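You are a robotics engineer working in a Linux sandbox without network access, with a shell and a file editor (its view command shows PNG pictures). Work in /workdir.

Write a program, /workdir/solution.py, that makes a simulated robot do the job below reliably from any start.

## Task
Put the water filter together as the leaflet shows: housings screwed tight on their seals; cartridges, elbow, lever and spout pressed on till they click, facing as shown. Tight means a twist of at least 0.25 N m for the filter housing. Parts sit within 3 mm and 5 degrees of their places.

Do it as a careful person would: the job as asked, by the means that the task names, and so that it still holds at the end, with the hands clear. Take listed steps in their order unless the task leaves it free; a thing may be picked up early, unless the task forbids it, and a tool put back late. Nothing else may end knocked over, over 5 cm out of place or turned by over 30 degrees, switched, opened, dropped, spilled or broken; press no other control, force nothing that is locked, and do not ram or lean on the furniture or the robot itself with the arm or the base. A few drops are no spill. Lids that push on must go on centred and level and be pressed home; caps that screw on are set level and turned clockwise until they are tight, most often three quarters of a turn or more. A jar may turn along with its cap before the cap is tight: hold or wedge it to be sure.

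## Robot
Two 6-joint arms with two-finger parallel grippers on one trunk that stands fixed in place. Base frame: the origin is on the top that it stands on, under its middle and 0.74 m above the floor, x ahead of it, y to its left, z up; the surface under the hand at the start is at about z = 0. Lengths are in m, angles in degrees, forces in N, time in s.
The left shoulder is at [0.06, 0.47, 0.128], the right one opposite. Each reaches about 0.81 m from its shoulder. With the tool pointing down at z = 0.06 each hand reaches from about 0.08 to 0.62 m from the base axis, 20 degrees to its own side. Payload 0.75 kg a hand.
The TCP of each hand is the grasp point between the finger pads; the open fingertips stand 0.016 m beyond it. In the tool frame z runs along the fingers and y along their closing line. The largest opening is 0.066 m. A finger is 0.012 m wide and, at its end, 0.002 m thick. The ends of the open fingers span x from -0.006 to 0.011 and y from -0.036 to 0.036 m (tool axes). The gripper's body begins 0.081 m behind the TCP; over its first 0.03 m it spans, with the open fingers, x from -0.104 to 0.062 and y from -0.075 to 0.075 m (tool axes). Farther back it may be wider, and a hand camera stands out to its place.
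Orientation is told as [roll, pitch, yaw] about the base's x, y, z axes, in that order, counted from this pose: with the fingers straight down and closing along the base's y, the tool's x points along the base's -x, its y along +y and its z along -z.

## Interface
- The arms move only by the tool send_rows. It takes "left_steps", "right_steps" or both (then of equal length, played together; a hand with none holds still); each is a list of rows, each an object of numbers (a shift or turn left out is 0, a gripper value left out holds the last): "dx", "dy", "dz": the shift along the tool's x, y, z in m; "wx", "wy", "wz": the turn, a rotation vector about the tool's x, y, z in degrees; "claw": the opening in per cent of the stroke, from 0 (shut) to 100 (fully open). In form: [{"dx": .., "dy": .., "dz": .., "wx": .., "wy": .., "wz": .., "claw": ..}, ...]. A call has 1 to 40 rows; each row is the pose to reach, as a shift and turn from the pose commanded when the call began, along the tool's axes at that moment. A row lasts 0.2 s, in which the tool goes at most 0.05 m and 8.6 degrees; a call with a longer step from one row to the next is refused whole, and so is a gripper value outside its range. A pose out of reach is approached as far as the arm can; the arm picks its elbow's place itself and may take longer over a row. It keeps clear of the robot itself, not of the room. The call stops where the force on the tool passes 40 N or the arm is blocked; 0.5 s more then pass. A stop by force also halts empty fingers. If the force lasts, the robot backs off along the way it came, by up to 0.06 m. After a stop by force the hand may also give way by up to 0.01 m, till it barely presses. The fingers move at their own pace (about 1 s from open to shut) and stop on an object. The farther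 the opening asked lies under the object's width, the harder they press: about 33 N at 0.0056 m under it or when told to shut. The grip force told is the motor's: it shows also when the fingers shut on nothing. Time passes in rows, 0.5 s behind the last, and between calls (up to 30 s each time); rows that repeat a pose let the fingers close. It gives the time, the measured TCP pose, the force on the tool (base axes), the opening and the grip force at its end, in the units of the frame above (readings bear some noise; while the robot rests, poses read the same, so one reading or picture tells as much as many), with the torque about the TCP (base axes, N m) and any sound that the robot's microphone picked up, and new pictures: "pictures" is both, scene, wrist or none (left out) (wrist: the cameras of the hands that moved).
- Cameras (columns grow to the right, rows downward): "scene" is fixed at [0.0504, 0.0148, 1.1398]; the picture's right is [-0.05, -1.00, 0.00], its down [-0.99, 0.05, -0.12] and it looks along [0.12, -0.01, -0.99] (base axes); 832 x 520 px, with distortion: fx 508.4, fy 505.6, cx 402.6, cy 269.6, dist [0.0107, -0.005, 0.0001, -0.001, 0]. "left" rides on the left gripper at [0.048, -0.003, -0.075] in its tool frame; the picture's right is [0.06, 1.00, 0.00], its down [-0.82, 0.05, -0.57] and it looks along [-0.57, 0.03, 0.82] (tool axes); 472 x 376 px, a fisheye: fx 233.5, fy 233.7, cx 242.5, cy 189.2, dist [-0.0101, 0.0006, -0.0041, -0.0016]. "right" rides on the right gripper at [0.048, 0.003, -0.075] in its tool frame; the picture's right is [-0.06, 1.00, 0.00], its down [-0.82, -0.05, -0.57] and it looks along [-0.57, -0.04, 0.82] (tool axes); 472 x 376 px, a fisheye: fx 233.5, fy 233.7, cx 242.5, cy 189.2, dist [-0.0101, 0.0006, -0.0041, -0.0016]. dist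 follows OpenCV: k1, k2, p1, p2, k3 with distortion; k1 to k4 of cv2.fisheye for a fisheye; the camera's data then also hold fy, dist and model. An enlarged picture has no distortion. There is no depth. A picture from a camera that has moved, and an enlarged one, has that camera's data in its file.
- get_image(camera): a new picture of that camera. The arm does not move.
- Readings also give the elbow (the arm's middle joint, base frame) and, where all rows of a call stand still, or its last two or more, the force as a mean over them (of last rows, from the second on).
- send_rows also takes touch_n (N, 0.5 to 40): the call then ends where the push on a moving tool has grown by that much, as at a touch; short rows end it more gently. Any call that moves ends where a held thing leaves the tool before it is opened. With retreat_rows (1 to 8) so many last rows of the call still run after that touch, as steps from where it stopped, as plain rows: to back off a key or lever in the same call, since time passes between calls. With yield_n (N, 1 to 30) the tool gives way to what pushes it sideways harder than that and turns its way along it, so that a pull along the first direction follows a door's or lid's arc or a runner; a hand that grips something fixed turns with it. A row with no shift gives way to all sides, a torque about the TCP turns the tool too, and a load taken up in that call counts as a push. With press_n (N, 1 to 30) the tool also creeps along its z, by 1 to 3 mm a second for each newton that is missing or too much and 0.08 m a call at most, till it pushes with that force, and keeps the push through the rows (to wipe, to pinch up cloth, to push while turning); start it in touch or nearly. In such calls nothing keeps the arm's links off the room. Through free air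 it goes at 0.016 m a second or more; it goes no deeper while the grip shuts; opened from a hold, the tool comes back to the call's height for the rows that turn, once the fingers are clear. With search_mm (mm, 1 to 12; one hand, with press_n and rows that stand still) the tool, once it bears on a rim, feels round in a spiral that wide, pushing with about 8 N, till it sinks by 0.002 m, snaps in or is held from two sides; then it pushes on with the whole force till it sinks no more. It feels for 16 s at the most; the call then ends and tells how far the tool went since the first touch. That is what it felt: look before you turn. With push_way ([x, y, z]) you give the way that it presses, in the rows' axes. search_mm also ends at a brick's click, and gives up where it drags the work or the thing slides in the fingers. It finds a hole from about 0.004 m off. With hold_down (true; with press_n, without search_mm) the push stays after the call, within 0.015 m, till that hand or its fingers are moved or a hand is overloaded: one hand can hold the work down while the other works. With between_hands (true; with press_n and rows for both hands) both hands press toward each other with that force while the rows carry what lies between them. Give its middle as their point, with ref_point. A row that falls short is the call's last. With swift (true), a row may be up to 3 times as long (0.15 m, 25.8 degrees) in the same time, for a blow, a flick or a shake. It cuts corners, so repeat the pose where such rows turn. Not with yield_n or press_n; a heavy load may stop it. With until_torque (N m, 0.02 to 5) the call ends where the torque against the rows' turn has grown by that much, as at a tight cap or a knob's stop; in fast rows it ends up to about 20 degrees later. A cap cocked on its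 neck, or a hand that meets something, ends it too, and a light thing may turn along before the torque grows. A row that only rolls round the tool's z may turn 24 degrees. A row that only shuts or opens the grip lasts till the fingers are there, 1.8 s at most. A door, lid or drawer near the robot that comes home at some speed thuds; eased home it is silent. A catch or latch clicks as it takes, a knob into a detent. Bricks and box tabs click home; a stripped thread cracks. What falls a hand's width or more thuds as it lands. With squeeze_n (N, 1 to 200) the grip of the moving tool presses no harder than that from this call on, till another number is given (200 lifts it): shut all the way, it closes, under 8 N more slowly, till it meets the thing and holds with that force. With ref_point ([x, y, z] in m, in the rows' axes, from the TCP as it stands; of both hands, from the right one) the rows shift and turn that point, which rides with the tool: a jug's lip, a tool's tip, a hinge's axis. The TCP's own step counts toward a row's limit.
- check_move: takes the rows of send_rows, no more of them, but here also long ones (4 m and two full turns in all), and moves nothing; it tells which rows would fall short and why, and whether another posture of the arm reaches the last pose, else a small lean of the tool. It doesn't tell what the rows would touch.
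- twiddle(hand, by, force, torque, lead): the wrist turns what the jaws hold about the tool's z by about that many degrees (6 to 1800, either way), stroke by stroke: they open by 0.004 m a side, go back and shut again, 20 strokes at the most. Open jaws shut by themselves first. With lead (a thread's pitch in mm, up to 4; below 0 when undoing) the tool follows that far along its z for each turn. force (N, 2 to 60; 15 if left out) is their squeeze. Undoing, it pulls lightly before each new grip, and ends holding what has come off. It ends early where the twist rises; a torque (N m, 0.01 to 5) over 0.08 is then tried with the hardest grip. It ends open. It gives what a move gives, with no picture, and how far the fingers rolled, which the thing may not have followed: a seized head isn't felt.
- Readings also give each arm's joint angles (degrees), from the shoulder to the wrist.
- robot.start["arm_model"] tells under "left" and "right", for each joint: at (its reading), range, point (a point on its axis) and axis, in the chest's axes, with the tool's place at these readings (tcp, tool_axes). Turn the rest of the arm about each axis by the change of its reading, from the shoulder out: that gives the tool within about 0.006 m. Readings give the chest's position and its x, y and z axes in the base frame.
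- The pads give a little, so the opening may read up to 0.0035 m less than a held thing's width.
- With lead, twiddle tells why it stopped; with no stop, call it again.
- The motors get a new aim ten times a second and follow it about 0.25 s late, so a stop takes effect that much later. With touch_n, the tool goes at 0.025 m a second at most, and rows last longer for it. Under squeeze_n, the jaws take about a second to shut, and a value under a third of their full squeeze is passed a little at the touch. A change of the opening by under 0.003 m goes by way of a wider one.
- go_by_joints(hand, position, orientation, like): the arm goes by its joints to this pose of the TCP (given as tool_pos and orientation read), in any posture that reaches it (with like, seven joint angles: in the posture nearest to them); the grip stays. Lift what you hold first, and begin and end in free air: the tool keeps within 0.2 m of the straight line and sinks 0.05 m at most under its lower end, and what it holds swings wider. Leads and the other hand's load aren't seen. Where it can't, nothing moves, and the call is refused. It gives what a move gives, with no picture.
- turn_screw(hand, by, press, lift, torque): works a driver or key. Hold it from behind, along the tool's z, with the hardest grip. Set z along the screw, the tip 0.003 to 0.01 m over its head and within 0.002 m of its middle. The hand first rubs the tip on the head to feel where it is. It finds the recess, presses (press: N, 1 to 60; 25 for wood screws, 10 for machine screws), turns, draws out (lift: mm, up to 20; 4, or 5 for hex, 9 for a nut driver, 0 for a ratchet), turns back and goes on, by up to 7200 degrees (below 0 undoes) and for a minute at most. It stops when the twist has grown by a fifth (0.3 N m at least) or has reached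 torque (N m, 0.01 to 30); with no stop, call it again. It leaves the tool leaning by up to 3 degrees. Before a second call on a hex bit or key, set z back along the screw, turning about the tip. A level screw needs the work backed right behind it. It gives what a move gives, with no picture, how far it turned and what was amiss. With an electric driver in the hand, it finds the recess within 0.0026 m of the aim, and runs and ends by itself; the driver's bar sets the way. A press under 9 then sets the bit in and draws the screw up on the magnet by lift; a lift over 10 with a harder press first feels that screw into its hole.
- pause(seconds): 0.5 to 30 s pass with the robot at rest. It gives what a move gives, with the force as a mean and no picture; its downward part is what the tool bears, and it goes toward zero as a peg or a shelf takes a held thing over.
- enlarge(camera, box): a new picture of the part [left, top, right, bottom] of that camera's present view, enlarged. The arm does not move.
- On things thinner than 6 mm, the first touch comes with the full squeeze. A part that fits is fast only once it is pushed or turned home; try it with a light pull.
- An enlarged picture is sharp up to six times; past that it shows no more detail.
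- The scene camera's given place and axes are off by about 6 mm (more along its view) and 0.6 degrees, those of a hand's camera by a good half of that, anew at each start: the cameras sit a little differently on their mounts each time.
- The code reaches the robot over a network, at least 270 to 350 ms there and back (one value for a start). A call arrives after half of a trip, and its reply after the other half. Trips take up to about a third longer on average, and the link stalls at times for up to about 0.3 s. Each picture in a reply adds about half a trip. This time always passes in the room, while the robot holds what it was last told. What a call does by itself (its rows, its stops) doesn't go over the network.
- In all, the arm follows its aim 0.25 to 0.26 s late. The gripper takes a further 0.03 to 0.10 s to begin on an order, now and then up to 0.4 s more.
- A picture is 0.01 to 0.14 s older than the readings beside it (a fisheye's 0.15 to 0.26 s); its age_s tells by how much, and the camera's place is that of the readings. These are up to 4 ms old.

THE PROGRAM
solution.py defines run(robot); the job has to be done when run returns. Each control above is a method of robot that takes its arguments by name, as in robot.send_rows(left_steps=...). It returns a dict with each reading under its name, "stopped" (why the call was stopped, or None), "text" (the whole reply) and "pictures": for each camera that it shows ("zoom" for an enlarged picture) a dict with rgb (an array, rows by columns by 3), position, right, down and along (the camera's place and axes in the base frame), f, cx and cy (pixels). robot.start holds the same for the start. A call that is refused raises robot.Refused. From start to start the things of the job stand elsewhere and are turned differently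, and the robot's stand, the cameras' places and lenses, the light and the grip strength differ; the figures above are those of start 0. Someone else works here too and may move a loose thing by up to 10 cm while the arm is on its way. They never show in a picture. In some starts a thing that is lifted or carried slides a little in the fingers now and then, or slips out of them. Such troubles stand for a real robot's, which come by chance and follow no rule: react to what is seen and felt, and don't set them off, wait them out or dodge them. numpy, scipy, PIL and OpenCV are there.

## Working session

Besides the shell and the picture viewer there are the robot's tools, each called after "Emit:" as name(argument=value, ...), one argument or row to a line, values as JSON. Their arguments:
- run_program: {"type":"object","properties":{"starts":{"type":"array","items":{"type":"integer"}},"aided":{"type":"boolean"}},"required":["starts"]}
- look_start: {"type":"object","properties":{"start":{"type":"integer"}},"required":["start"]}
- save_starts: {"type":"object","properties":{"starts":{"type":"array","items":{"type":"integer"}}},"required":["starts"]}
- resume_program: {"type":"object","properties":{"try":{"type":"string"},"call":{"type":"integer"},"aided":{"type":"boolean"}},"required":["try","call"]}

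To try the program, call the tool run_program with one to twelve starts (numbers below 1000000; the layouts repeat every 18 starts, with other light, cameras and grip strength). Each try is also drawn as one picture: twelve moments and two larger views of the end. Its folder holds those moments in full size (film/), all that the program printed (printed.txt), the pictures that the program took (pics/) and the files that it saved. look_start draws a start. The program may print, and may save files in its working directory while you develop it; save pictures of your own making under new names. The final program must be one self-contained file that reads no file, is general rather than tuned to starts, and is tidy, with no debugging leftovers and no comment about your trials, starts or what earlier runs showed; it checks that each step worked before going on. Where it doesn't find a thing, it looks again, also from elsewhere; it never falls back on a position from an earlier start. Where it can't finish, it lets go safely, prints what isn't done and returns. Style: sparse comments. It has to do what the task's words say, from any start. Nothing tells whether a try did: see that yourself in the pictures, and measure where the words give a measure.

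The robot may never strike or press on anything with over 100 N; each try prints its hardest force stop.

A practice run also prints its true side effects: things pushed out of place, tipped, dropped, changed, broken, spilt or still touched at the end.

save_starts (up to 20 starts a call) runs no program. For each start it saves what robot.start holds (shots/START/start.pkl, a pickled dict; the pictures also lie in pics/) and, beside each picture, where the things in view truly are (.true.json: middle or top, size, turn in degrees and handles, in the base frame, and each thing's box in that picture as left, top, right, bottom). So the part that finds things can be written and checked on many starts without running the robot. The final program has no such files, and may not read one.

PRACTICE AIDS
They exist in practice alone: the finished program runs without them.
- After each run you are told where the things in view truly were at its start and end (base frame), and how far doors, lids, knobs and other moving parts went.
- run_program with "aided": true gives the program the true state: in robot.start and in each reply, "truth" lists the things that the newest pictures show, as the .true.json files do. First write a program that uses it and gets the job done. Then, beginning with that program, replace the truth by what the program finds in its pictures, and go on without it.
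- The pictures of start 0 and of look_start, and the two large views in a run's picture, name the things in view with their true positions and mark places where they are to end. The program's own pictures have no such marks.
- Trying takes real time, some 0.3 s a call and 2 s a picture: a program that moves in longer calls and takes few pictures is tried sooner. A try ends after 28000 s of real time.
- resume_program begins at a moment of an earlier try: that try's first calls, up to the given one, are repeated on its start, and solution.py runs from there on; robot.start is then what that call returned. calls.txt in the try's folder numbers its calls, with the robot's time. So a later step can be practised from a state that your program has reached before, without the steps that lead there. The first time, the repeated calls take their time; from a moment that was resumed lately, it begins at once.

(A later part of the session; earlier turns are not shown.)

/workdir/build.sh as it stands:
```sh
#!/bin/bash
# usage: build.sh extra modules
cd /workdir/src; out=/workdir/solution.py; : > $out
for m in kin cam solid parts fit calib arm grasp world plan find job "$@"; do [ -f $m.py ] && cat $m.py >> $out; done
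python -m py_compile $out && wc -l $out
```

View /workdir/runs/033_start120/film.png

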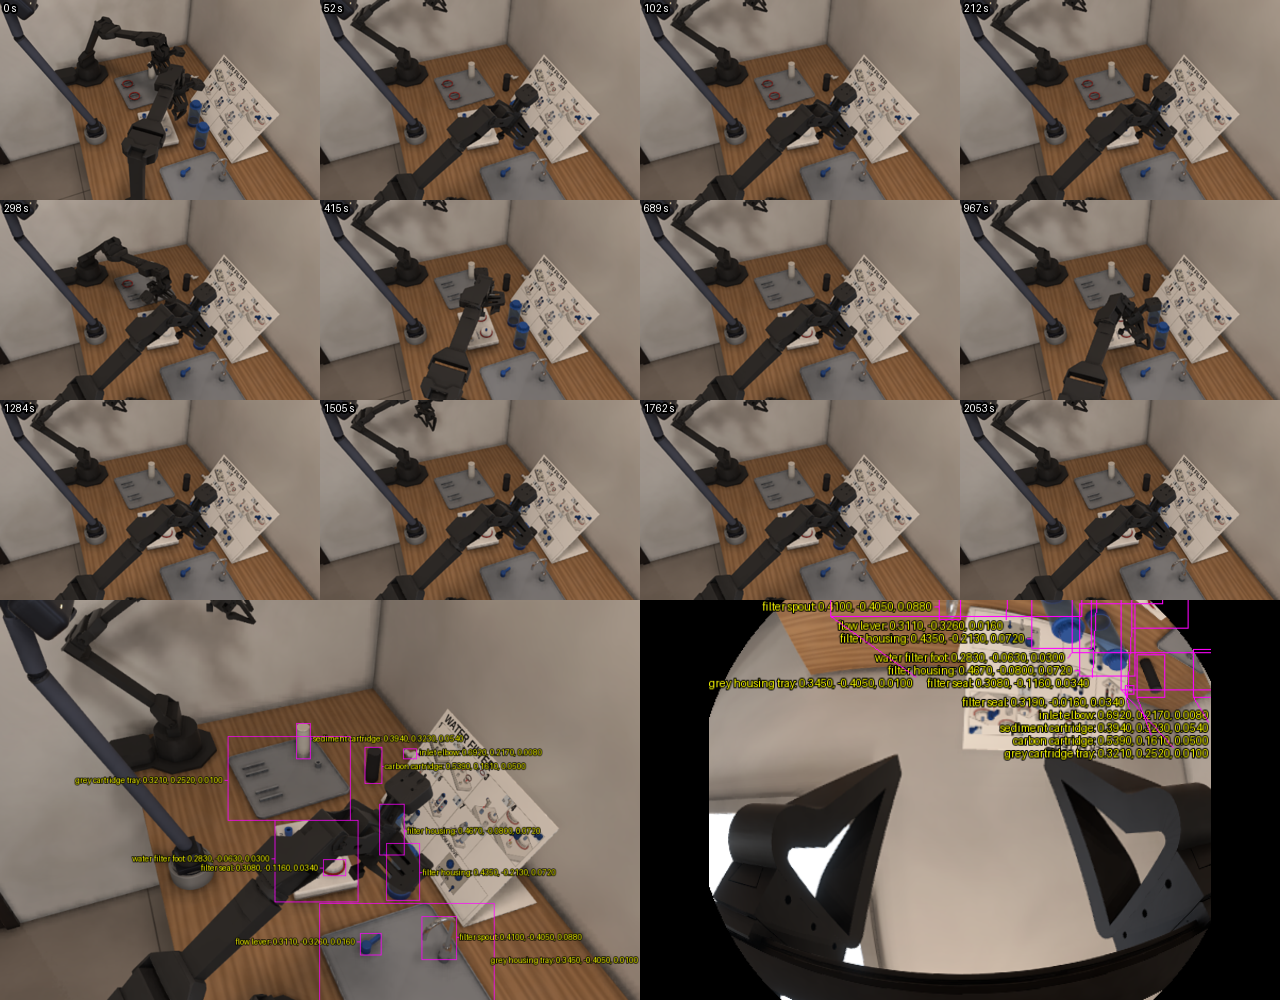

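```bash
cd /workdir && cat src/find.py
```

```text
# ---- Finding things

WANTED = {'base': 1, 'leaflet': 1, 'tray': 2, 'housing': 2, 'carbon': 1, 'seal': 2,
          'lever': 1, 'sediment': 1, 'spout': 1, 'elbow': 1}
YAWS = {'tray': (0, 90), 'leaflet': (-110, -70)}
LEAST = {kind: 0.55 for kind in WANTED} | {'base': 0.72, 'tray': 0.45, 'spout': 0.48}
SPOUT_AXIS = np.array([*np.outer(range(15, 130, 8), Z), *(rx(np.arange(0, 181, 15)) @ Y * 30 + [0, -30, 130])]) / 1000
HOLDER, CRADLES = pose(rx(2), (0, 0.096, 0.0055)), [(x, -0.075, 0.015) for x in (-0.055, 0.055)]


@lru_cache(None)
def template(kind, direction):
    """Some points, tangents and colours of a model's outline, seen from a direction."""
    model = MODELS[kind]
    p, along, _, inner, outer = silhouette(model, pose(), model.middle + 0.45 * unit(np.array(direction)), 500)
    some = np.flatnonzero(~akin(inner, outer))
    some = some[(np.arange(70) * 0.618 % 1 * len(some)).astype(int)] if len(some) else some
    return p[some], along[some], inner[some]


def widened(image, pixels):
    return cv2.dilate(image, np.ones((2 * int(pixels + 0.5) + 1,) * 2, np.uint8))


def covered(view, scene):
    """The pixels that the solids of a scene take up."""
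    mask = np.zeros(view.rgb.shape[:2], np.uint8)
    for model, T in scene:
        for s in model.solids:
            p = apply(T, np.linspace(s.a, s.b, 9).reshape(-1, 3))
            p = p[angle_between(p - view.T[:3, 3], view.T[:3, 2]) < 75]
            if len(p):
                cv2.fillConvexPoly(mask, cv2.convexHull(np.int32(view.project(p))), 1)
    return mask > 0


def in_sight(view, p, scene):
    """Which of some points neither a scene nor the robot hides from a view's camera."""
    to = p - view.T[:3, 3]
    return cast([*scene, *view.blockers], view.T[:3, 3], unit(to))[0] > np.linalg.norm(to, axis=1)


def edge_maps(view):
    """The strength of a view's edges in eight directions, without those of the robot."""
    tone = np.stack(tones(cv2.GaussianBlur(view.image, (0, 0), 0.8)), -1) * np.float32([0.4, 0.55, 0.55])
    gx, gy = cv2.Sobel(tone, -1, 1, 0), cv2.Sobel(tone, -1, 0, 1)
    xx, yy, xy = (gx * gx).sum(-1), (gy * gy).sum(-1), (gx * gy).sum(-1)
    robot = widened(np.float32(covered(view, view.blockers)), 3)
    strength = (xx + yy) / (xx + yy + 0.12 ** 2) * (1 - 0.7 * robot)
    return np.float32([strength * np.maximum(0, ((yy - xx) * np.cos(a) - 2 * xy * np.sin(a)) / (xx + yy + 1e-9)) ** 2
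                       for a in np.arange(8) * np.pi / 4])


def matches(view, maps, kind, rest, region, solid, base):
    """Scores and poses of the best matches of a thing's outline, all round and all over a region."""
    model, eye, size = MODELS[kind], view.T[:3, 3], np.array(view.rgb.shape[1::-1])
    rest = pose(p=apply(rest, model.middle) * [-1, -1, 0]) @ rest
    middle, extent = apply(rest, model.middle), np.linalg.norm(apply(rest, model.corners)[:, :2], axis=1).max()
    slack = 0.0015 + 0.05 * extent
    grid = np.mgrid[region[0][0]:region[1][0]:1.2 * slack, region[0][1]:region[1][1]:1.2 * slack, 0:1].reshape(3, -1).T
    grid[distances(grid + 0.02 * Z, base, np.ones(len(grid))) < 0, 2] = BASE_MARKS[0, 2]
    grid = grid[view.shows(view.project(grid + middle), 0)]
    if not len(grid):
        return []
    scale = view.f / np.median(np.linalg.norm(grid + middle - eye, axis=1))
    colours = sorted({s.colour for s in model.solids} - {None, 'white top'})
    tints = np.array([widened(np.float32(0.1 + 0.9 * looks(c, view.image)), slack * scale) for c in colours])
    near = np.array([(widened(m, slack * scale) + widened(m, 0.4 * slack * scale)) / 2 for m in maps])
    promise = widened(near.max(0) * tints.max(0), np.median(model.half) * scale)
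    grid = grid[promise[tuple(view.project(grid + middle).astype(int).T[::-1])] > 0.5]
    if kind in GRASPS:
        grid = grid[distances(grid + 0.005 * Z, [(ROBOT_STAND, pose())], np.ones(len(grid))) > 0]
        grid = grid[in_sight(view, grid + middle, solid)]
    step = 360 if kind in ROUND and rest[2, 2] > 0.99 else np.degrees(2 * slack / extent)
    yaws = np.arange(*YAWS.get(kind, (0, 360)), step)
    cells, found = np.floor(grid / 0.1) @ [100, 1, 0], []
    for cell in np.unique(cells):
        spots = grid[cells == cell]
        centre = spots.mean(0)
        for yaw in yaws:
            T = pose(rz(yaw), centre) @ rest
            p, along, inner = template(kind, tuple(np.round(5 * unit(apply(inv(T), eye) - model.middle))))
            p, left = apply(T, p), spots
            uv, J = view.project(p), view.slopes(p)
            way = np.round(heading(np.einsum('nij,nj->in', J, along @ T[:3, :3].T)) / 22.5).astype(int) % 8
            tint = np.searchsorted(colours, inner)
            for n, keep in ((10, 80), (len(p), 1)) if len(p) else ():
                at = uv[:n] + ((left - centre) @ J[:n].reshape(-1, 3).T).reshape(len(left), n, 2) + 0.5
                u, v = np.clip(at, 0, size - 1).astype(int).transpose(2, 0, 1)
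                score = np.where(view.shows(at, 0), near[way[:n], v, u] * tints[tint[:n], v, u], 0.3).mean(1)
                left = left[np.argsort(-score)[:keep]]
            found += [(score.max(), pose(p=left[0] - centre) @ T, eye)] if len(p) else []
    return found


def sparkle(views, T, others):
    """How much of the spout at T glitters where its chrome mirrors the room above, 0 to 1."""
    p, found = apply(T, SPOUT_AXIS), [np.full(1, 0.75)]
    along = unit(np.gradient(p, axis=0))
    for view in views:
        ray = unit(p - view.T[:3, 3])
        seen = view.shows(view.project(p)) & in_sight(view, p, others)
        across = unit(np.cross(along, ray))[:, None] * np.linspace(-0.003, 0.003, 7)[:, None]
        y = tones(cv2.remap(view.image, np.float32(view.project(p[:, None] + across)), None, cv2.INTER_LINEAR))[0]
        upward = 2 * np.sum(ray * along, 1) * along[:, 2] - ray[:, 2] > 0.2
        found.append((ramp(y.std(1), 0.05, 0.15) * ramp(y.max(1), 4.5, 4.9))[seen & upward])
    return np.concatenate(found).mean()


class Survey:
    """Finds things in a set of views, whose own errors are scatter."""

    def __init__(self, world, views, scatter, region=None):
        self.world, self.views, self.scatter = world, views, scatter
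        self.table = (-0.02, -0.7), world.walls
        self.region = self.table if region is None else region
        self.edges = [edge_maps(view) for view in views]
        self.explained = []

    def judge(self, thing, starts=1):
        """Fits a thing in the views that show it best; tells how well it matches, or None if none shows it."""
        if thing.kind == 'base':
            self.world.calibration.put_base(thing.T)
        others = self.world.scenery(thing) + [(ROBOT_STAND, pose())]
        shown = [(len(contour(view, thing.model, thing.T, others)[0]), k) for k, view in enumerate(self.views)
                 if view.shows(view.project(thing.corners)).mean() > 0.4]
        views = [self.views[k] for count, k in sorted(shown)[:-4:-1] if count > 25]
        fits = [thing.refine(view, others, self.scatter, starts) for view in views]
        counts = np.array([fit.count for fit in fits], float)
        if counts.sum() > 20:
            quality = np.average([fit.score * (fit.surprise < 30) for fit in fits], weights=counts ** 2)
            return quality + 0.4 * (sparkle(views, thing.T, others) - 0.75) if thing.kind == 'spout' else quality

    def openness(self, thing):
        """The share of a thing's outline that other things leave open in the best view."""
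        counts = [[len(contour(view, thing.model, thing.T, others)[0]) for others in (self.world.scenery(), ())]
                  for view in self.views]
        return max((shown / max(whole, 1) for shown, whole in counts), default=0)

    def guesses(self, kind, rests, wide):
        for thing in set(self.world.things) - set(self.explained):
            self.explained.append(thing)
            for view, maps in zip(self.views, self.edges):
                outline = np.zeros(maps.shape[1:], np.float32)
                outline[tuple(np.int32(contour(view, thing.model, thing.T)[1] + 0.5).T[::-1])] = 1
                maps *= 1 - 0.7 * widened(outline, 3)
        solid = [(ROBOT_STAND, pose())] + [(t.model, t.T) for t in self.world.things if t.kind not in ('tray', 'rails')]
        base = [(t.model, t.T) for t in self.world.all('base') if self.world.begun and kind in GRASPS]
        return [match for view, maps in zip(self.views, self.edges) if view.fisheye == wide
                for rest in rests for match in matches(view, maps, kind, rest, self.region, solid, base)]

    def lay(self, thing, eye):
        """Slides a part along the line of sight till it rests on something; tells if it is propped up."""
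        below = [(t.model, t.T) for t in self.world.things if t.kind in ('tray', 'rails', 'base')]
        propped, squat = False, np.ptp(thing.corners[:, 2]) < 0.07
        for most in (0, 0.25, 0.25, 0.1):
            p, above = skin_balls(thing.model, thing.T)[:, :3], thing.middle * [1, 1, 0] + 10 * Z
            ground = np.maximum(10 - cast(below, above, unit(p - above))[0], 0)
            propped |= np.ptp(ground[p[:, 2] < p[:, 2].min() + 0.01]) > 0.002 and thing.kind != 'seal'
            lift, most = np.c_[np.ones(len(p)), np.cross(p - p.mean(0), Z)[:, :2]], most * propped * squat
            rise, *tip = linprog([1, 0, 0], -lift, p[:, 2] - ground, bounds=[(None, None)] + 2 * [(-most, most)]).x
            thing.T = nudged(thing.T, np.r_[(eye - thing.middle) / (eye - thing.middle)[2] * rise, tip, 0], p.mean(0))
        return propped

    def rank(self, kind, guesses, tries=6, loose=False):
        """Fits the best few of the guesses that differ; the things come back in the order of their quality."""
        tried, near = [], self.region is not self.table
        for score, T, eye in sorted(guesses, key=lambda guess: -guess[0]):
            thing, corners = Thing(kind, T), apply(T, MODELS[kind].corners)
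            extent = np.linalg.norm((corners - thing.middle)[:, :2], axis=1).max()
            slack = 0.0015 + 0.05 * extent
            if any(np.linalg.norm(other.middle - thing.middle) < 0.9 * extent for other in self.world.all(kind)) or \
                    any(np.abs(old - corners).max() < 4 * slack for old, _ in tried):
                continue
            thing.unsure = kind in GRASPS and (self.lay(thing, eye) or loose or 0.1 < abs(T[2, 2]) < 0.99)
            lift, tilt = (0.003, 12) if thing.unsure else (0.002, 1.5) if kind in GRASPS else (0.0003, 0.05)
            thing.doubt = spread([slack, slack, lift], [tilt, tilt, np.degrees(slack / extent)])
            refuted = sum(k == kind and np.linalg.norm(p - thing.middle) < 0.015 for k, p in self.world.refuted)
            thing.quality = self.judge(thing, 4 if near or kind == 'spout' else 1) or 0
            thing.quality += -ramp(self.openness(thing), 0.75, 0.2) if near else 0.3 * (score - 0.8) - 0.15 * refuted
            thing.match = score  #dev
            tried.append((corners, thing))
            if len(tried) == tries:
                break
        things = sorted((thing for _, thing in tried), key=lambda thing: -thing.quality)
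        note('  rank', kind, ['%.2f/%.2f' % (t.match, t.quality) for t in things[:5]], things and (bool(things[0].unsure), truth_of(things[0])))  #dev
        return things

    def review(self):
        """Doubts or forgets the things that do not show where they were."""
        world = self.world
        for thing in [thing for thing in world.things if thing.kind in WANTED and thing.seat is None]:
            if thing.kind != 'base' and all(arm.held is not thing for arm in world.arms.values()):
                before, thing.doubt = thing.T, spread([0.004, 0.004, 0.0002], [0.05, 0.05, 3])
                quality = self.judge(thing)
                note('  review', thing.kind, quality and round(quality, 2))  #dev
                if quality is not None and quality < LEAST[thing.kind] - 0.05:
                    thing.T, thing.unsure = before, True
                    if thing.kind not in GRASPS:
                        world.things.remove(thing)

    def find(self, kind):
        """Adds the missing things of a kind, trying the likelier ways for them to lie first."""
        world, guesses = self.world, []
        holders = [tray.T @ pose(rz(a)) @ HOLDER for tray in world.all('tray') for a in range(0, 360, 90)]
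        upright = [(0.8, T, T[:3, 3] + Z) for T in holders]
        stages = [(rests[kind], False) for rests in (RESTS, FALLEN, LEANING)[:2 + world.begun] if kind in GRASPS]
        stages.append((RESTS[kind], True))
        convincing = LEAST[kind] + (0 if kind == 'tray' or kind == 'spout' and not world.begun else 0.22)
        while len(world.all(kind)) < WANTED[kind]:
            things = self.rank(kind, upright, 8) if kind == 'spout' else self.rank(kind, guesses)
            while stages and not (things and things[0].quality > convincing):
                more = self.guesses(kind, *stages.pop(0))
                things = sorted(things + self.rank(kind, more), key=lambda thing: -thing.quality)
                guesses += more
            if not things or things[0].quality < LEAST[kind]:
                return
            things[0].unsure |= things[0].quality < 0.8 or world.begun or things[0].T[2, 2] < 0.9
            world.things.append(things[0])
            if kind == 'base':
                world.calibration.put_base(things[0].T)
            elif kind == 'seal' and not world.all('rails'):
                self.find_rails(things[0])

    def find_rails(self, seal):
        """The seals come on rails, which lie along one side of a tray."""
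        for T in (tray.T @ pose(rz(a)) for tray in self.world.all('tray') for a in range(0, 360, 90)):
            if np.linalg.norm(apply(T, CRADLES) - seal.middle, axis=1).min() < 0.02:
                self.world.things.append(Thing('rails', T))
                self.lay(seal, seal.middle + Z)
                seal.doubt = spread([0.004, 0.004, 0.001], 1.5)
                return self.judge(seal)


def find_walls(world, views):
    """The walls stand behind the table and at its left, where its wood ends."""
    grid = np.mgrid[0.1:0.9:0.005, -0.6:0.9:0.005, 0:1][..., 0].transpose(1, 2, 0)
    wood = np.zeros(grid.shape[:2], bool)
    for view in views:
        uv = view.project(grid)
        wood |= view.shows(uv) & (looks('wood', cv2.remap(view.image, np.float32(uv), None, cv2.INTER_LINEAR)) > 0.7)
    wood = cv2.morphologyEx(np.uint8(wood), cv2.MORPH_OPEN, np.ones((7, 7), np.uint8))
    world.walls = tuple(grid[..., k][wood.sum(1 - k, keepdims=True) * wood > 25].max(initial=world.walls[k])
                        for k in (0, 1))
    world.enclose(CLUTTER)


def take_post(world, points, *how):
    """Takes the nearest free hand that can see some points to where it does, and tells which; None if there is none."""
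    for arm in sorted(world.arms.values(), key=lambda arm: np.linalg.norm(SHOULDER[arm.side] - points.mean(0))):
        if not arm.held:
            world.park(world.other(arm))
            q = world.vantage(arm, points, *how)
            if q is not None:
                arm.travel(q)
                return arm


def photograph(world, points, *how):
    """A wide and an enlarged view of some points, if a hand can see them."""
    arm = take_post(world, points, *how)
    wide = arm and world.look(arm.side)
    return [wide, world.zoom(wide, points)] if arm else []


def fallen_cartridge(thing):
    return thing.kind in ('sediment', 'carbon') and abs(thing.T[2, 2]) < 0.7


def bore_shows(view, thing, others):
    """Above zero if a view shows a cartridge's bore at its foot, or a plain head; below zero if the other way round."""
    T, eye, sign = Fit([view], thing.model, thing.T, spread(0.002, 1), others).T, view.T[:3, 3], 0
    for height, outward in ((0, -1), (2 * thing.model.half[2], 1)):
        p = apply(T, np.vstack([rz(np.arange(0, 360, 30)) @ [r, 0, height] for r in (0.002, 0.005, 0.011)]))
        seen = view.shows(view.project(p)) & in_sight(view, p, others)
        if angle_between(eye - p[0], outward * T[:3, 2]) < 72 and seen.all():
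            y = tones(cv2.remap(view.image, np.float32(view.project(p)[None]), None, cv2.INTER_LINEAR))[0]
            note('  bore', outward, '%.2f' % np.ptp(np.percentile(y, (10, 90))))  #dev
            sign += outward * (0.3 - np.ptp(np.percentile(y, (10, 90))))
    return sign


def near_look(thing, views):
    """Where to look at a part from, so as to see it from near by and from another side than in some views."""
    middle, radius, axis = thing.middle, thing.model.radius, thing.T[:3, 2] * fallen_cartridge(thing)

    def dislike(q, eyes):
        return 6 * np.linalg.norm(eyes - middle, axis=1) - 3 * np.abs(unit(eyes - middle) @ axis) + \
            sum(3 * ramp(angle_between(eyes - middle, view.T[:3, 3] - middle), 60, 10) for view in views)

    points = middle + (radius + 0.01) * np.vstack([X, Y, -X, -Y, Z, 0 * Z]) * [1, 1, 0.8]
    return points, (0.12 + 2 * radius, 0.42), (15, 55), [thing], dislike


def inspect(world, thing):
    """Makes sure of a part, and of how it lies, by near looks from three sides; forgets it if it is not there."""
    views, middle = [], thing.middle
    for _ in range(3):
        views += photograph(world, *near_look(thing, views))[1:]
    keep_views(world, views, 'near', thing)  #dev
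    world.things.remove(thing)
    survey = Survey(world, views, spread(0.002, 0.5), (middle[:2] - 0.03, middle[:2] + 0.03))
    found = survey.rank(thing.kind, [(1, thing.T, middle + Z)], loose=True)
    for rests in (RESTS[thing.kind] + FALLEN[thing.kind], LEANING[thing.kind]):
        guesses = survey.guesses(thing.kind, rests, False)
        found += survey.rank(thing.kind, guesses, loose=True) + survey.rank(thing.kind, guesses, 3)
        best = max(found, key=lambda thing: thing.quality, default=None)
        if best and best.quality > 0.8:
            break
    for view in views: best and snap('inspect', view, world, best)  #dev
    if best and best.quality > LEAST[thing.kind] + 0.07:
        thing.T, thing.unsure = best.T, False
        if fallen_cartridge(thing) and sum(bore_shows(view, thing, world.scenery()) for view in views) < 0:
            thing.T = thing.T @ pose(rx(180), 2 * thing.model.middle)
        world.things.append(thing)
    else:
        world.refuted.append((thing.kind, middle))
    note('  inspect', thing.kind, thing in world.things, truth_of(thing))  #dev
    return thing in world.things


def inspect_base(world, base):
    """Makes sure of the base's place by near looks; forgets the base if it is not there."""
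    for _ in range(2):
        views = photograph(world, apply(world.calibration.base(), BASE_MARKS), (0.26, 0.4), (0, 40))
        fit = views and world.follow_base(views[:1])
        note('  inspect base', fit and (fit.good, round(fit.score, 2), round(fit.count), pg(fit.miss)))  #dev
        if fit and fit.good:
            base.unsure = False
            return True
    world.things.remove(base)
    return False


def best_match(world, thing, trials):
    """Fits a thing from one trial (views, pose, doubt, boldness) after another till it matches well; tells how well."""
    others, found = world.scenery(thing), []
    for views, thing.T, thing.doubt, bold in trials:
        fits = [thing.refine(view, others, spread(0.0005, 0.3), 3 + 2 * bold) for view in views]
        counts, scores = np.array([(fit.count * (fit.count > 20), fit.score * (fit.surprise < 30)) for fit in fits]).T
        found.append((counts @ (scores - 0.4) - 4 * bold, counts @ scores / max(counts.sum(), 1), thing.T))
        _, quality, thing.T = max(found, key=lambda entry: entry[0])
        if quality > 0.82:
            break
    note('  match', len(found), '%.2f' % quality, ['%.0f' % f[0] for f in found], ['%.2f/%d' % (f.score, f.count) for f in fits])  #dev
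    return quality


def find_in_hand(world, arm, views, slip):
    """Finds the held part in some views, allowing for more and more of a slide in the fingers."""
    thing, trials, expected = arm.held, [], arm.T @ arm.grip
    lever = expected[:3, :3] @ (thing.model.middle - arm.pinch)
    for order, bold, sunk in ((1, 1, 0), (-1, 1, 0), (1, 2, 8), (-1, 2, 8), (1, 2, -10), (1, 3, 18), (-1, 3, 18),
                              (-1, 3, -10), (1, 2, -22)):
        shift, turn = bold * slip, bold * 1200 * slip
        doubt = spread([shift, 0.001, shift], [turn / 3, turn, turn / 2], arm.T[:3, :3], lever) + \
            spread(0, [0, 0, 6 * (bold - 1)], expected[:3, :3], lever)
        trials.append((views[::order], raised(expected, -sunk / 1000), doubt, bold))
    if best_match(world, thing, trials) < LEAST[thing.kind]:
        raise Trouble('the %s cannot be made out in the hand' % thing.kind)
    note('  measure', pg(gap(thing.T, expected, expected[:3, 3])), truth_of(thing))  #dev
    arm.grip = inv(arm.T) @ thing.T


def find_seated(world, thing, views, expected):
    """Finds a part on the base in some views, allowing for more and more of a turn; tells whether it is there."""
    trials, tilt = [], 3 if thing.kind == 'seal' else 1
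    for turn in (0,) if thing.kind in ROUND else (0, -10, 10, -20, 20, -35, 35):
        T = expected @ pose(rz(turn))
        doubt = spread([0.0008, 0.0008, 0.003], [tilt, tilt, 4], arm=T[:3, :3] @ thing.model.middle)
        trials += [(views[::order], T, doubt, 1 + (turn != 0)) for order in (1, -1)[:len(views)]]
    return best_match(world, thing, trials) > LEAST[thing.kind] - 0.05


class Sweep:
    """Looks over the table, at the places that have been seen least first."""

    def __init__(self, world, spots):
        self.world, self.views = world, []
        self.grid = np.mgrid[0.015:0.7:0.03, -0.555:0.7:0.03, 0.01:1][..., 0].transpose(1, 2, 0)
        self.need = np.ones(self.grid.shape[:2])
        for spot in spots:
            self.need += 6 * (np.linalg.norm(self.grid[..., :2] - spot[:2], axis=2) < 0.16)

    def unseen(self):
        world, p = self.world, self.grid.reshape(-1, 3)
        solid = [(ROBOT_STAND, pose())] + [(t.model, t.T) for t in world.things if t.kind not in ('tray', 'rails')]
        free = distances(p, solid, np.full(len(p), 0.01)) > 0.005
        left = np.float64(free & np.all(p[:, :2] < np.subtract(world.walls, 0.02), 1))
        for view in self.views[1::2]:
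            left[in_sight(view, p, solid) & view.shows(view.project(p), 0.05 * view.f)] *= 0.05
        return self.need * left.reshape(self.need.shape)

    def look(self, count, enough):
        """Up to count more looks, as long as enough is left unseen."""
        before = len(self.views)
        for _ in range(count):
            unseen = self.unseen()
            worth = cv2.GaussianBlur(unseen, (11, 11), 4, borderType=cv2.BORDER_CONSTANT)
            if worth.max() < enough:
                break
            window = np.linalg.norm(self.grid - self.grid.reshape(-1, 3)[worth.argmax()], axis=2) < 0.2
            window &= unseen > 0.3 * unseen[window].max()
            points = self.grid[window]
            around = np.vstack([points + 0.04 * way for way in (X, Y, -X, -Y)])
            self.views += photograph(self.world, around, (0.4, 0.52), (0, 35))
            self.need[window] *= 0.5
            if self.world.all('base'):
                find_walls(self.world, self.views[-2:])
            note('  sweep', np.round(points.mean(0)[:2], 2), len(points), round(worth.max(), 3), len(self.views), np.round(self.world.walls, 2))  #dev
        return self.views[before:]


def find_base(world):
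    """Finds the base with an arm whose errors are not known yet."""
    sweep = Sweep(world, [0.3 * X])
    for _ in range(15):
        views = sweep.look(1, 0)
        Survey(world, views, spread(0.02, 3)).find('base')
        if world.all('base'):
            if world.sight_base(views[:1]).good:
                world.all('base')[0].unsure = False
                return
            world.things.remove(*world.all('base'))
    raise Trouble('the base is nowhere to be seen')


def take_stock(world, spots=()):
    """Looks at some spots, then over the whole table, till all things are where they are thought to be."""
    world.enclose(CLUTTER)
    sweep, checks = Sweep(world, spots), {kind: inspect for kind in GRASPS} | {'base': inspect_base}
    if spots and not all([inspect_base(world, base) for base in world.all('base')]):
        sweep = Sweep(world, [world.calibration.base()[:3, 3]])
    for count, enough in ((3, 0.8) if spots else (11, 0.07), (3, 0), (5, 0), (8, 0), (8, 0)):
        views = sweep.look(count, enough)
        keep_views(world, views)  #dev
        survey = Survey(world, views, spread(0.004, 0.7))
        survey.review()
        for kind in WANTED:
            for _ in range(3):
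                survey.find(kind)
                if kind not in checks or all([checks[kind](world, thing) for thing in world.all(kind) if thing.unsure]):
                    break
        if all(len(world.all(kind)) == count for kind, count in WANTED.items()):
            break
    for arm in world.arms.values():
        world.park(arm)
    world.enclose(0)
    if not world.all('base'):
        raise Trouble('the base is nowhere to be seen')
```

```bash
cd /workdir && cat replay.py; cat show.sh; ls runs/033_start120/pics | head -20; cat runs/033_start120/pics/$(ls runs/033_start120/pics | grep json | sed -n 100p)
```

```text
# usage: replay.py RUN [solution file]; re-runs a logged try offline and dumps every Fit's input
import sys, os, pickle, copy, glob
os.environ['MODS']=''
run=sys.argv[1]; src=sys.argv[2] if len(sys.argv)>2 else '/workdir/solution.py'
import numpy as np, cv2
G={'__name__':'sol'}; exec(compile(open(src).read(),src,'exec'),G)
log=[]
with open(f'/workdir/runs/{run}/log.pkl','rb') as f:
    while True:
        try: log.append(pickle.load(f))
        except Exception: break
def full(d):
    r=dict(d); r['pictures']={c:dict(p,rgb=cv2.imread(f'/workdir/runs/{run}/'+p['file'])[...,::-1].copy()) for c,p in d['pics'].items()}; return r
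class Done(BaseException): pass
class Robot:
    class Refused(Exception): pass
    def __init__(s): s.start=full(log[0]); s.n=0
    def __getattr__(s,name):
        def call(**a):
            s.n+=1
            if s.n>=len(log) or log[s.n]['call']!=name: print('diverged',s.n,name); raise Done
            return full(log[s.n])
        return call
os.makedirs(f'/workdir/tmp/rp_{run}',exist_ok=True); os.chdir(f'/workdir/tmp/rp_{run}')
out=[]; Fit=G['Fit']; names={id(m):k for k,m in G['MODELS'].items()}
for k in ('FOREARM','UPPER_ARM','ROBOT_STAND'): names[id(G[k])]=k
def name(m): return names.get(id(m)) or ('hand',float(2*m.solids[-2].corners[:,1].min()))
init=Fit.__init__
def hook(self,views,model,expected,doubt,others=(),start=None,widest=40):
    init(self,views,model,expected,doubt,others,start,widest)
    f=sys._getframe(1); chain=[]
    while f and len(chain)<3: chain.append(f.f_code.co_name); f=f.f_back
    vs=[dict(rgb=v.rgb,gain=(v.image.reshape(-1,3).sum(0)/v.rgb.reshape(-1,3).sum(0)),f=v.f,fy=v.fy,centre=v.centre,model=v.model,k=v.k,T=v.T.copy(),side=v.side,blockers=[(name(m),T) for m,T in v.blockers]) for v in views]
    out.append(dict(run=run,n=R.n,by=chain,views=vs,kind=name(model),expected=expected.copy(),doubt=doubt,others=[(name(m),T) for m,T in others],T=self.T,score=self.score,count=self.count,truth=G['REC'].seen))
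Fit.__init__=hook
class Quiet:
    def __getattr__(s,n): return (lambda *a,**k:True) if n=='imwrite' else getattr(cv2,n)
G['cv2']=Quiet(); G['snap']=lambda *a:None
R=Robot()
try: G['run'](R)
except Done: pass
print(run,len(out),'fits',R.n,len(log))
pickle.dump(out,open(f'/workdir/tmp/fits_{run}.pkl','wb'))
#!/bin/bash
grep -v 'send_rows {} head pan, tilt: \[[-0-9., ]*\]$' /workdir/runs/$1/dev.txt | sed 's/head pan, tilt: \[[-0-9., ]*\] | //; s/head pan, tilt: \[[-0-9., ]*\]//; s/, '"'push_way'"': \[[^]]*\]//; s/np\.float64//g; s/np\.//g; s/, /,/g'
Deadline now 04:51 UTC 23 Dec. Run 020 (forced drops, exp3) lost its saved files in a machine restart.
000_left.json
000_left.png
000_right.json
000_right.png
000_scene.json
000_scene.png
005_right.json
005_right.png
006_zoom.json
006_zoom.png
010_left.json
010_left.png
013_left.json
013_left.png
018_left.json
018_left.png
020_left.json
020_left.png
024_right.json
024_right.png
{"position": [0.217, -0.4334, 0.3521], "right": [-0.0786, 0.995, 0.0604], "down": [0.5599, -0.006, 0.8285], "along": [0.8248, 0.099, -0.5566], "f": 233.5, "cx": 242.5, "cy": 189.2, "fy": 233.7, "dist": [-0.0101, 0.0006, -0.0041, -0.0016], "model": "fisheye", "age_s": 0.169}
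```

```bash
cd /workdir && cat src/kin.py | sed -n 60,170p; cat mont.py
```

```text
    T[..., :3, :3], T[..., :3, 3], T[..., 3, 3] = R, p, 1
    return T


def inv(T):
    return np.linalg.inv(T)


def apply(T, p):
    return np.asarray(p) @ T[:3, :3].T + T[:3, 3]


def raised(T, height):
    return pose(p=np.multiply.outer(height, Z)) @ T


def backed(T, distance):
    return T @ pose(p=np.multiply.outer(distance, -Z))


def nudged(T, x, about):
    R = rot(x[3:])
    return pose(R @ T[:3, :3], about + x[:3] + R @ (T[:3, 3] - about))


def gap(T, start, about):
    """The shift of a point, and the turn about it, that lead from start to T."""
    return np.r_[apply(T @ inv(start), about) - about, rotvec(T[:3, :3] @ start[:3, :3].T)]


def heading(v):
    return np.degrees(np.arctan2(v[1], v[0]))


def angle_between(a, b):
    return np.degrees(np.arccos(np.clip(np.sum(unit(a) * unit(b), -1), -1, 1)))


def spread(shift, turn, R=np.eye(3), arm=np.zeros(3)):
    """Covariance of a pose from its deviations (m, degrees) along the axes R, at the end of an arm from the pivot."""
    A = np.kron(np.eye(2), R) * np.r_[np.broadcast_to(shift, 3), np.radians(np.broadcast_to(turn, 3))]
    A[:3] += np.cross(A[3:].T, arm).T
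    return A @ A.T


# ---- Arm kinematics

SHOULDER = {'left': np.array([0.06, 0.47, 0.128]), 'right': np.array([0.06, -0.47, 0.128])}
LINKS = ((2, (0, 0, 0)), (1, (0.06, 0, 0.3)), (1, (0, 0, 0.3)), (2, (0, 0, 0)), (1, (0, 0, 0.2)), (2, (0, 0, 0)))
LIMITS = np.array([[-130, -95, 26, -162, -80, -166], [130, 63, 165, 162, 118, 166]])
DOWN = np.diag([-1.0, 1, -1])
STROKE = 0.066


def chain(side, q):
    """The frames of the six joints; the last one is the tool's."""
    R, p, frames = np.eye(3), SHOULDER[side], []
    for k, (axis, link) in enumerate(LINKS):
        R = R @ spin(axis, q[..., k])
        frames.append(pose(R, p))
        p = p + R @ link
    return frames


def tool_at(side, q):
    return chain(side, q)[-1]


def jacobian(side, q, about):
    frames = np.array(chain(side, q))
    axes = np.array([F[:3, axis] for F, (axis, _) in zip(frames, LINKS)])
    return np.c_[np.cross(axes, about - frames[:, :3, 3]), axes].T


def postures(side, T):
    """Joint angles for tool poses, with the wrist bent down and bent up; NaN out of reach."""
    w = T[..., :3, 3] - 0.2 * T[..., :3, 2] - SHOULDER[side]
    r, upper, kink = np.hypot(w[..., 0], w[..., 1]), np.hypot(0.06, 0.3), np.arctan2(0.06, 0.3)
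    cos = (r * r + w[..., 2] ** 2 - upper ** 2 - 0.09) / (0.6 * upper)
    bend = np.arccos(np.where(np.abs(cos) < 1, cos, np.nan))
    waist = np.arctan2(w[..., 1], w[..., 0])
    shoulder = np.arctan2(r, w[..., 2]) - np.arctan2(0.3 * np.sin(bend), upper + 0.3 * np.cos(bend)) - kink
    W = np.swapaxes(spin(2, waist) @ spin(1, shoulder + bend + kink), -1, -2) @ T[..., :3, :3]
    return np.stack([np.stack([waist, shoulder, bend + kink, np.arctan2(s * W[..., 1, 2], s * W[..., 0, 2]),
                               s * np.arccos(np.clip(W[..., 2, 2], -1, 1)),
                               np.arctan2(s * W[..., 2, 1], -s * W[..., 2, 0])], -1) for s in (1, -1)])


def posture_near(side, T, like):
    q = like + (postures(side, T) - like + np.pi) % (2 * np.pi) - np.pi
    far = np.abs(q - like).sum(-1)
    return np.where((far[1] < far[0])[..., None], q[1], q[0])


def strain(q):
    """A cost that grows toward the joints' limits and is infinite beyond them."""
    d = np.degrees(q)
    room = np.minimum(d - LIMITS[0], LIMITS[1] - d)
    room[..., 4] = np.minimum(room[..., 4], np.maximum(98 - d[..., 4], 120 - np.abs(d[..., 5])))
    return np.where(room.min(-1) > 0, np.sum(ramp(room, 22, 0) ** 2, -1), np.inf)


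def straight(side, q, T, about=None):
    """Joint angles along the straight way from q to the tool pose T."""
    start = tool_at(side, q)
    about = start[:3, 3] if about is None else about
    way, path = gap(T, start, about), [q]
    steps = int(max(np.linalg.norm(way[:3]) / 0.008, np.linalg.norm(way[3:]) / 0.06)) + 1
    for k in range(1, steps + 1):
        path.append(posture_near(side, nudged(start, way * k / steps, about), path[-1]))
import sys,cv2,numpy as np
n=int(sys.argv[1]); s=int(sys.argv[2]); ims=[cv2.imread(f) for f in sys.argv[3:]]
ims=[cv2.resize(i,None,fx=s/max(i.shape[:2]),fy=s/max(i.shape[:2]),interpolation=cv2.INTER_AREA) if max(i.shape[:2])!=s else i for i in ims]
H=max(i.shape[0] for i in ims); W=max(i.shape[1] for i in ims)
ims=[np.pad(i,((0,H-i.shape[0]),(0,W-i.shape[1]),(0,0))) for i in ims]
while len(ims)%n: ims.append(0*ims[0])
cv2.imwrite('/workdir/tmp/a.png',np.vstack([np.hstack(ims[k:k+n]) for k in range(0,len(ims),n)]))
```

```bash
cd /workdir && echo "LIMIT = 760" > src/exp9.py && ./build.sh devlib exp exp9
```

```text
2256 /workdir/solution.py
```

Emit:
run_program(
  starts=[120],
  aided=true,
)

```text
start 120: the program ran to its end; ended at 764 s after 383 calls; force stops 0; side effects: none; picture: runs/034_start120/film.png
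truly, at the start (base frame, m): water filter foot middle [0.283, -0.063, 0.03], turned -96.0 degrees; filter seal middle [0.243, 0.302, 0.015], turned 93.0 degrees; filter seal middle [0.249, 0.192, 0.015], turned 93.0 degrees; inlet elbow middle [0.63, 0.236, 0.008], turned -80.0 degrees; flow lever middle [0.311, -0.326, 0.016], turned 108.0 degrees; sediment cartridge middle [0.394, 0.323, 0.054], turned -136.0 degrees; carbon cartridge middle [0.539, 0.161, 0.05], turned 94.0 degrees; filter housing middle [0.467, -0.08, 0.072], turned 13.0 degrees; filter housing middle [0.435, -0.213, 0.072], turned -168.0 degrees; filter spout middle [0.41, -0.405, 0.088], turned -90.0 degrees; grey cartridge tray middle [0.321, 0.251, 0.01], turned -87.0 degrees; grey housing tray middle [0.345, -0.405, 0.01], turned -90.0 degrees; filter leaflet middle [0.617, -0.143, 0.133], turned -91.0 degrees
truly, at the end (base frame, m): water filter foot middle [0.284, -0.063, 0.03], turned -96.0 degrees; filter seal middle [0.308, -0.116, 0.034], turned 34.0 degrees; filter seal middle [0.319, -0.016, 0.034], turned 89.0 degrees; inlet elbow middle [0.246, 0.023, 0.055], turned -97.0 degrees; flow lever middle [0.215, -0.128, 0.052], turned -96.0 degrees; sediment cartridge middle [0.319, -0.016, 0.098], turned -173.0 degrees; carbon cartridge middle [0.308, -0.115, 0.098], turned 67.0 degrees; filter housing middle [0.467, -0.08, 0.072], turned 13.0 degrees; filter housing middle [0.435, -0.213, 0.072], turned -168.0 degrees; filter spout middle [0.41, -0.405, 0.088], turned -90.0 degrees; grey housing tray middle [0.345, -0.405, 0.01], turned -90.0 degrees; grey cartridge tray middle [0.321, 0.251, 0.01], turned -87.0 degrees
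/ STROKE, 0, 100))}])
    ~~~~~~~~~^^^^^^^^^^^^^^^^^^^^^^^^^^^^^^^^^^^^^^^^^^^^^^^^^^^^^^^^^^
  File "solution.py", line 761, in send
    reply = self.world.call('send_rows', **{self.side + '_steps': rows}, **options)
  File "solution.py", line 1011, in call
    reply = getattr(self.robot, name)(**arguments)
  File "solution.py", line 2222, in call
    if self.t > LIMIT: raise RuntimeError('dev time limit')
                       ^^^^^^^^^^^^^^^^^^^^^^^^^^^^^^^^^^^^
RuntimeError: dev time limit
```

```bash
cd /workdir; cp old/final_033.py solution.py; md5sum solution.py; ./show.sh 034_start120 | grep -E 'PLAN|TROUBLE|DONE|sweep|sight elbow|rank elbow|inspect' | cut -c1-200; ls runs/034_start120/*.pkl
```

```text
724a46d6385743c7aeeaff766c51c0e0  solution.py
[5 11s]   sweep [ 0.3 -0. ] 88 6.012 2 [0.6  0.58]
[28 85s]   sweep [0.32 0.23] 134 1.0 2 [0.72 0.58]
[32 92s]   sweep [ 0.35 -0.4 ] 129 1.0 4 [0.72 0.58]
[36 99s]   sweep [0.54 0.46] 75 0.667 6 [0.74 0.58]
[40 107s]   sweep [ 0.11 -0.15] 57 0.557 8 [0.74 0.58]
[43 112s]   sweep [ 0.63 -0.38] 13 0.198 10 [0.74 0.58]
[46 116s]   sweep [ 0.6  -0.02] 12 0.181 12 [0.74 0.58]
[50 127s]   sweep [0.23 0.54] 9 0.128 14 [0.74 0.58]
[53 132s]   sweep [0.03 0.28] 8 0.122 16 [0.74 0.58]
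[63 177s]   inspect spout True est-true [-2.1,-5.9,-1.9] yaw -90.9/-90 tilt 2.6/2
[63 177s]   rank elbow [] []
[63 177s]   rank elbow ['0.76/0.71','0.68/0.62','0.53/0.59','0.60/0.48','0.53/0.42'] (False,'est-true [3.1,-4.9,-1.4] yaw -81.7/-80 tilt 89.9/90')
[63 177s]   rank elbow [] []
[63 177s]   rank elbow ['0.51/0.60','0.53/0.58','0.49/0.00','0.46/-0.02','0.49/-0.09'] (False,'est-true [1.4,-4.9,-1.0] yaw -81.8/-80 tilt 89.9/90')
[73 224s]   rank elbow ['1.00/0.88'] (True,'est-true [3.0,-7.0,-3.5] yaw -80.7/-80 tilt 89.2/90')
[73 224s]   rank elbow ['0.92/0.88','0.53/0.88','0.65/0.49','0.56/0.47','0.55/0.46'] (True,'est-true [2.9,-7.6,-3.5] yaw -80.7/-80 tilt 89.3/90')
[73 224s]   rank elbow ['0.92/0.88','0.65/0.47','0.56/0.46'] (False,'est-true [2.8,-7.5,-2.7] yaw -80.7/-80 tilt 89.4/90')
[73 224s]   inspect elbow True est-true [2.9,-7.6,-3.5] yaw -80.7/-80 tilt 89.3/90
[74 231s] PLAN first seal left True 0.44 row 2 lean 3 0 yaw -0
[112 285s] DONE first seal
[112 285s] PLAN second seal left True 1.49 row 1 lean 20 20 yaw 0
[153 349s] DONE second seal
[153 349s] PLAN elbow left False 7.21 row 96 lean 22 20 yaw 88
[158 374s]   sight elbow 0.98 234 [0.0,-0.0,-1.8] [0.4,0.2,0.2] est-true [3.0,-7.6,-5.1] yaw -80.5/-80 tilt 89.1/90
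[166 384s]   sight elbow 0.9 235 [-0.3,-0.2,-0.3] [0.3,0.4,-0.1] est-true [2.7,-7.8,-5.4] yaw -80.6/-80 tilt 88.8/90
[191 444s]   rank elbow ['1.00/0.88'] (True,'est-true [2.9,-1.9,0.2] yaw -9.5/-8 tilt 89.6/90')
[191 444s]   rank elbow ['0.98/0.88','0.52/0.88','0.66/0.47','0.60/0.45','0.57/0.40'] (True,'est-true [2.9,-1.9,0.2] yaw -9.5/-8 tilt 89.6/90')
[191 444s]   rank elbow ['0.98/0.88','0.66/0.48','0.60/0.46'] (False,'est-true [2.8,-1.9,0.2] yaw -9.5/-8 tilt 89.7/90')
[191 444s]   inspect elbow True est-true [2.9,-1.9,0.2] yaw -9.5/-8 tilt 89.6/90
[191 444s] PLAN elbow left True 3.1 row 37 lean 20 70 yaw 60
[195 454s]   sight elbow 0.99 232 [0.1,-0.2,0.2] [-0.3,-0.2,0.0] est-true [3.0,-2.1,0.4] yaw -9.5/-8 tilt 89.4/90
[199 459s]   sight elbow 0.98 232 [-0.6,-0.1,-0.1] [-0.2,0.2,-0.1] est-true [2.4,-2.2,0.3] yaw -9.6/-8 tilt 89.1/90
[233 514s]   sight elbow 0.64 93 [2.8,-0.5,-0.7] [-0.1,0.3,-0.5] est-true [1.5,-2.3,-0.4] yaw -37.5/-36 tilt 0.3/0
[237 519s]   sight elbow 0.62 87 [0.3,-0.6,-2.1] [0.0,0.7,0.1] est-true [1.8,-2.8,-2.2] yaw -37.4/-36 tilt 0.8/0
[248 538s]   sight elbow 0.78 86 [0.2,-0.6,-0.2] [-1.4,0.5,-0.0] est-true [0.5,-3.6,-0.8] yaw -98.6/-98 tilt 1.4/0
[252 543s]   sight elbow 0.57 85 [-0.4,-0.2,0.0] [0.1,-0.2,-0.2] est-true [0.1,-3.8,-0.8] yaw -98.9/-98 tilt 1.3/0
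[263 559s] DONE elbow
[263 559s] PLAN lever right True 0.22 row 36 lean 2 0 yaw -0
[299 619s] DONE lever
[299 619s] PLAN sediment cartridge left True 0.35 row 4 lean 28 30 yaw -0
[342 687s] DONE sediment cartridge
[342 687s] PLAN carbon cartridge left True 0.54 row 4 lean 30 30 yaw 0
[382 756s] DONE carbon cartridge
[382 756s] PLAN first housing right True 0.32 row 14 lean 29 30 yaw 0
runs/034_start120/check0113.pkl
runs/034_start120/check0154.pkl
runs/034_start120/check0229.pkl
runs/034_start120/check0245.pkl
runs/034_start120/check0264.pkl
runs/034_start120/check0300.pkl
runs/034_start120/check0343.pkl
runs/034_start120/check0383.pkl
runs/034_start120/hand0093.pkl
runs/034_start120/hand0102.pkl
runs/034_start120/hand0132.pkl
runs/034_start120/hand0140.pkl
runs/034_start120/hand0210.pkl
runs/034_start120/hand0219.pkl
runs/034_start120/hand0284.pkl
runs/034_start120/hand0290.pkl
runs/034_start120/hand0320.pkl
runs/034_start120/hand0329.pkl
runs/034_start120/hand0366.pkl
runs/034_start120/hand0371.pkl
runs/034_start120/log.pkl
runs/034_start120/near0064.pkl
runs/034_start120/near0074.pkl
runs/034_start120/near0192.pkl
runs/034_start120/views0054.pkl
```

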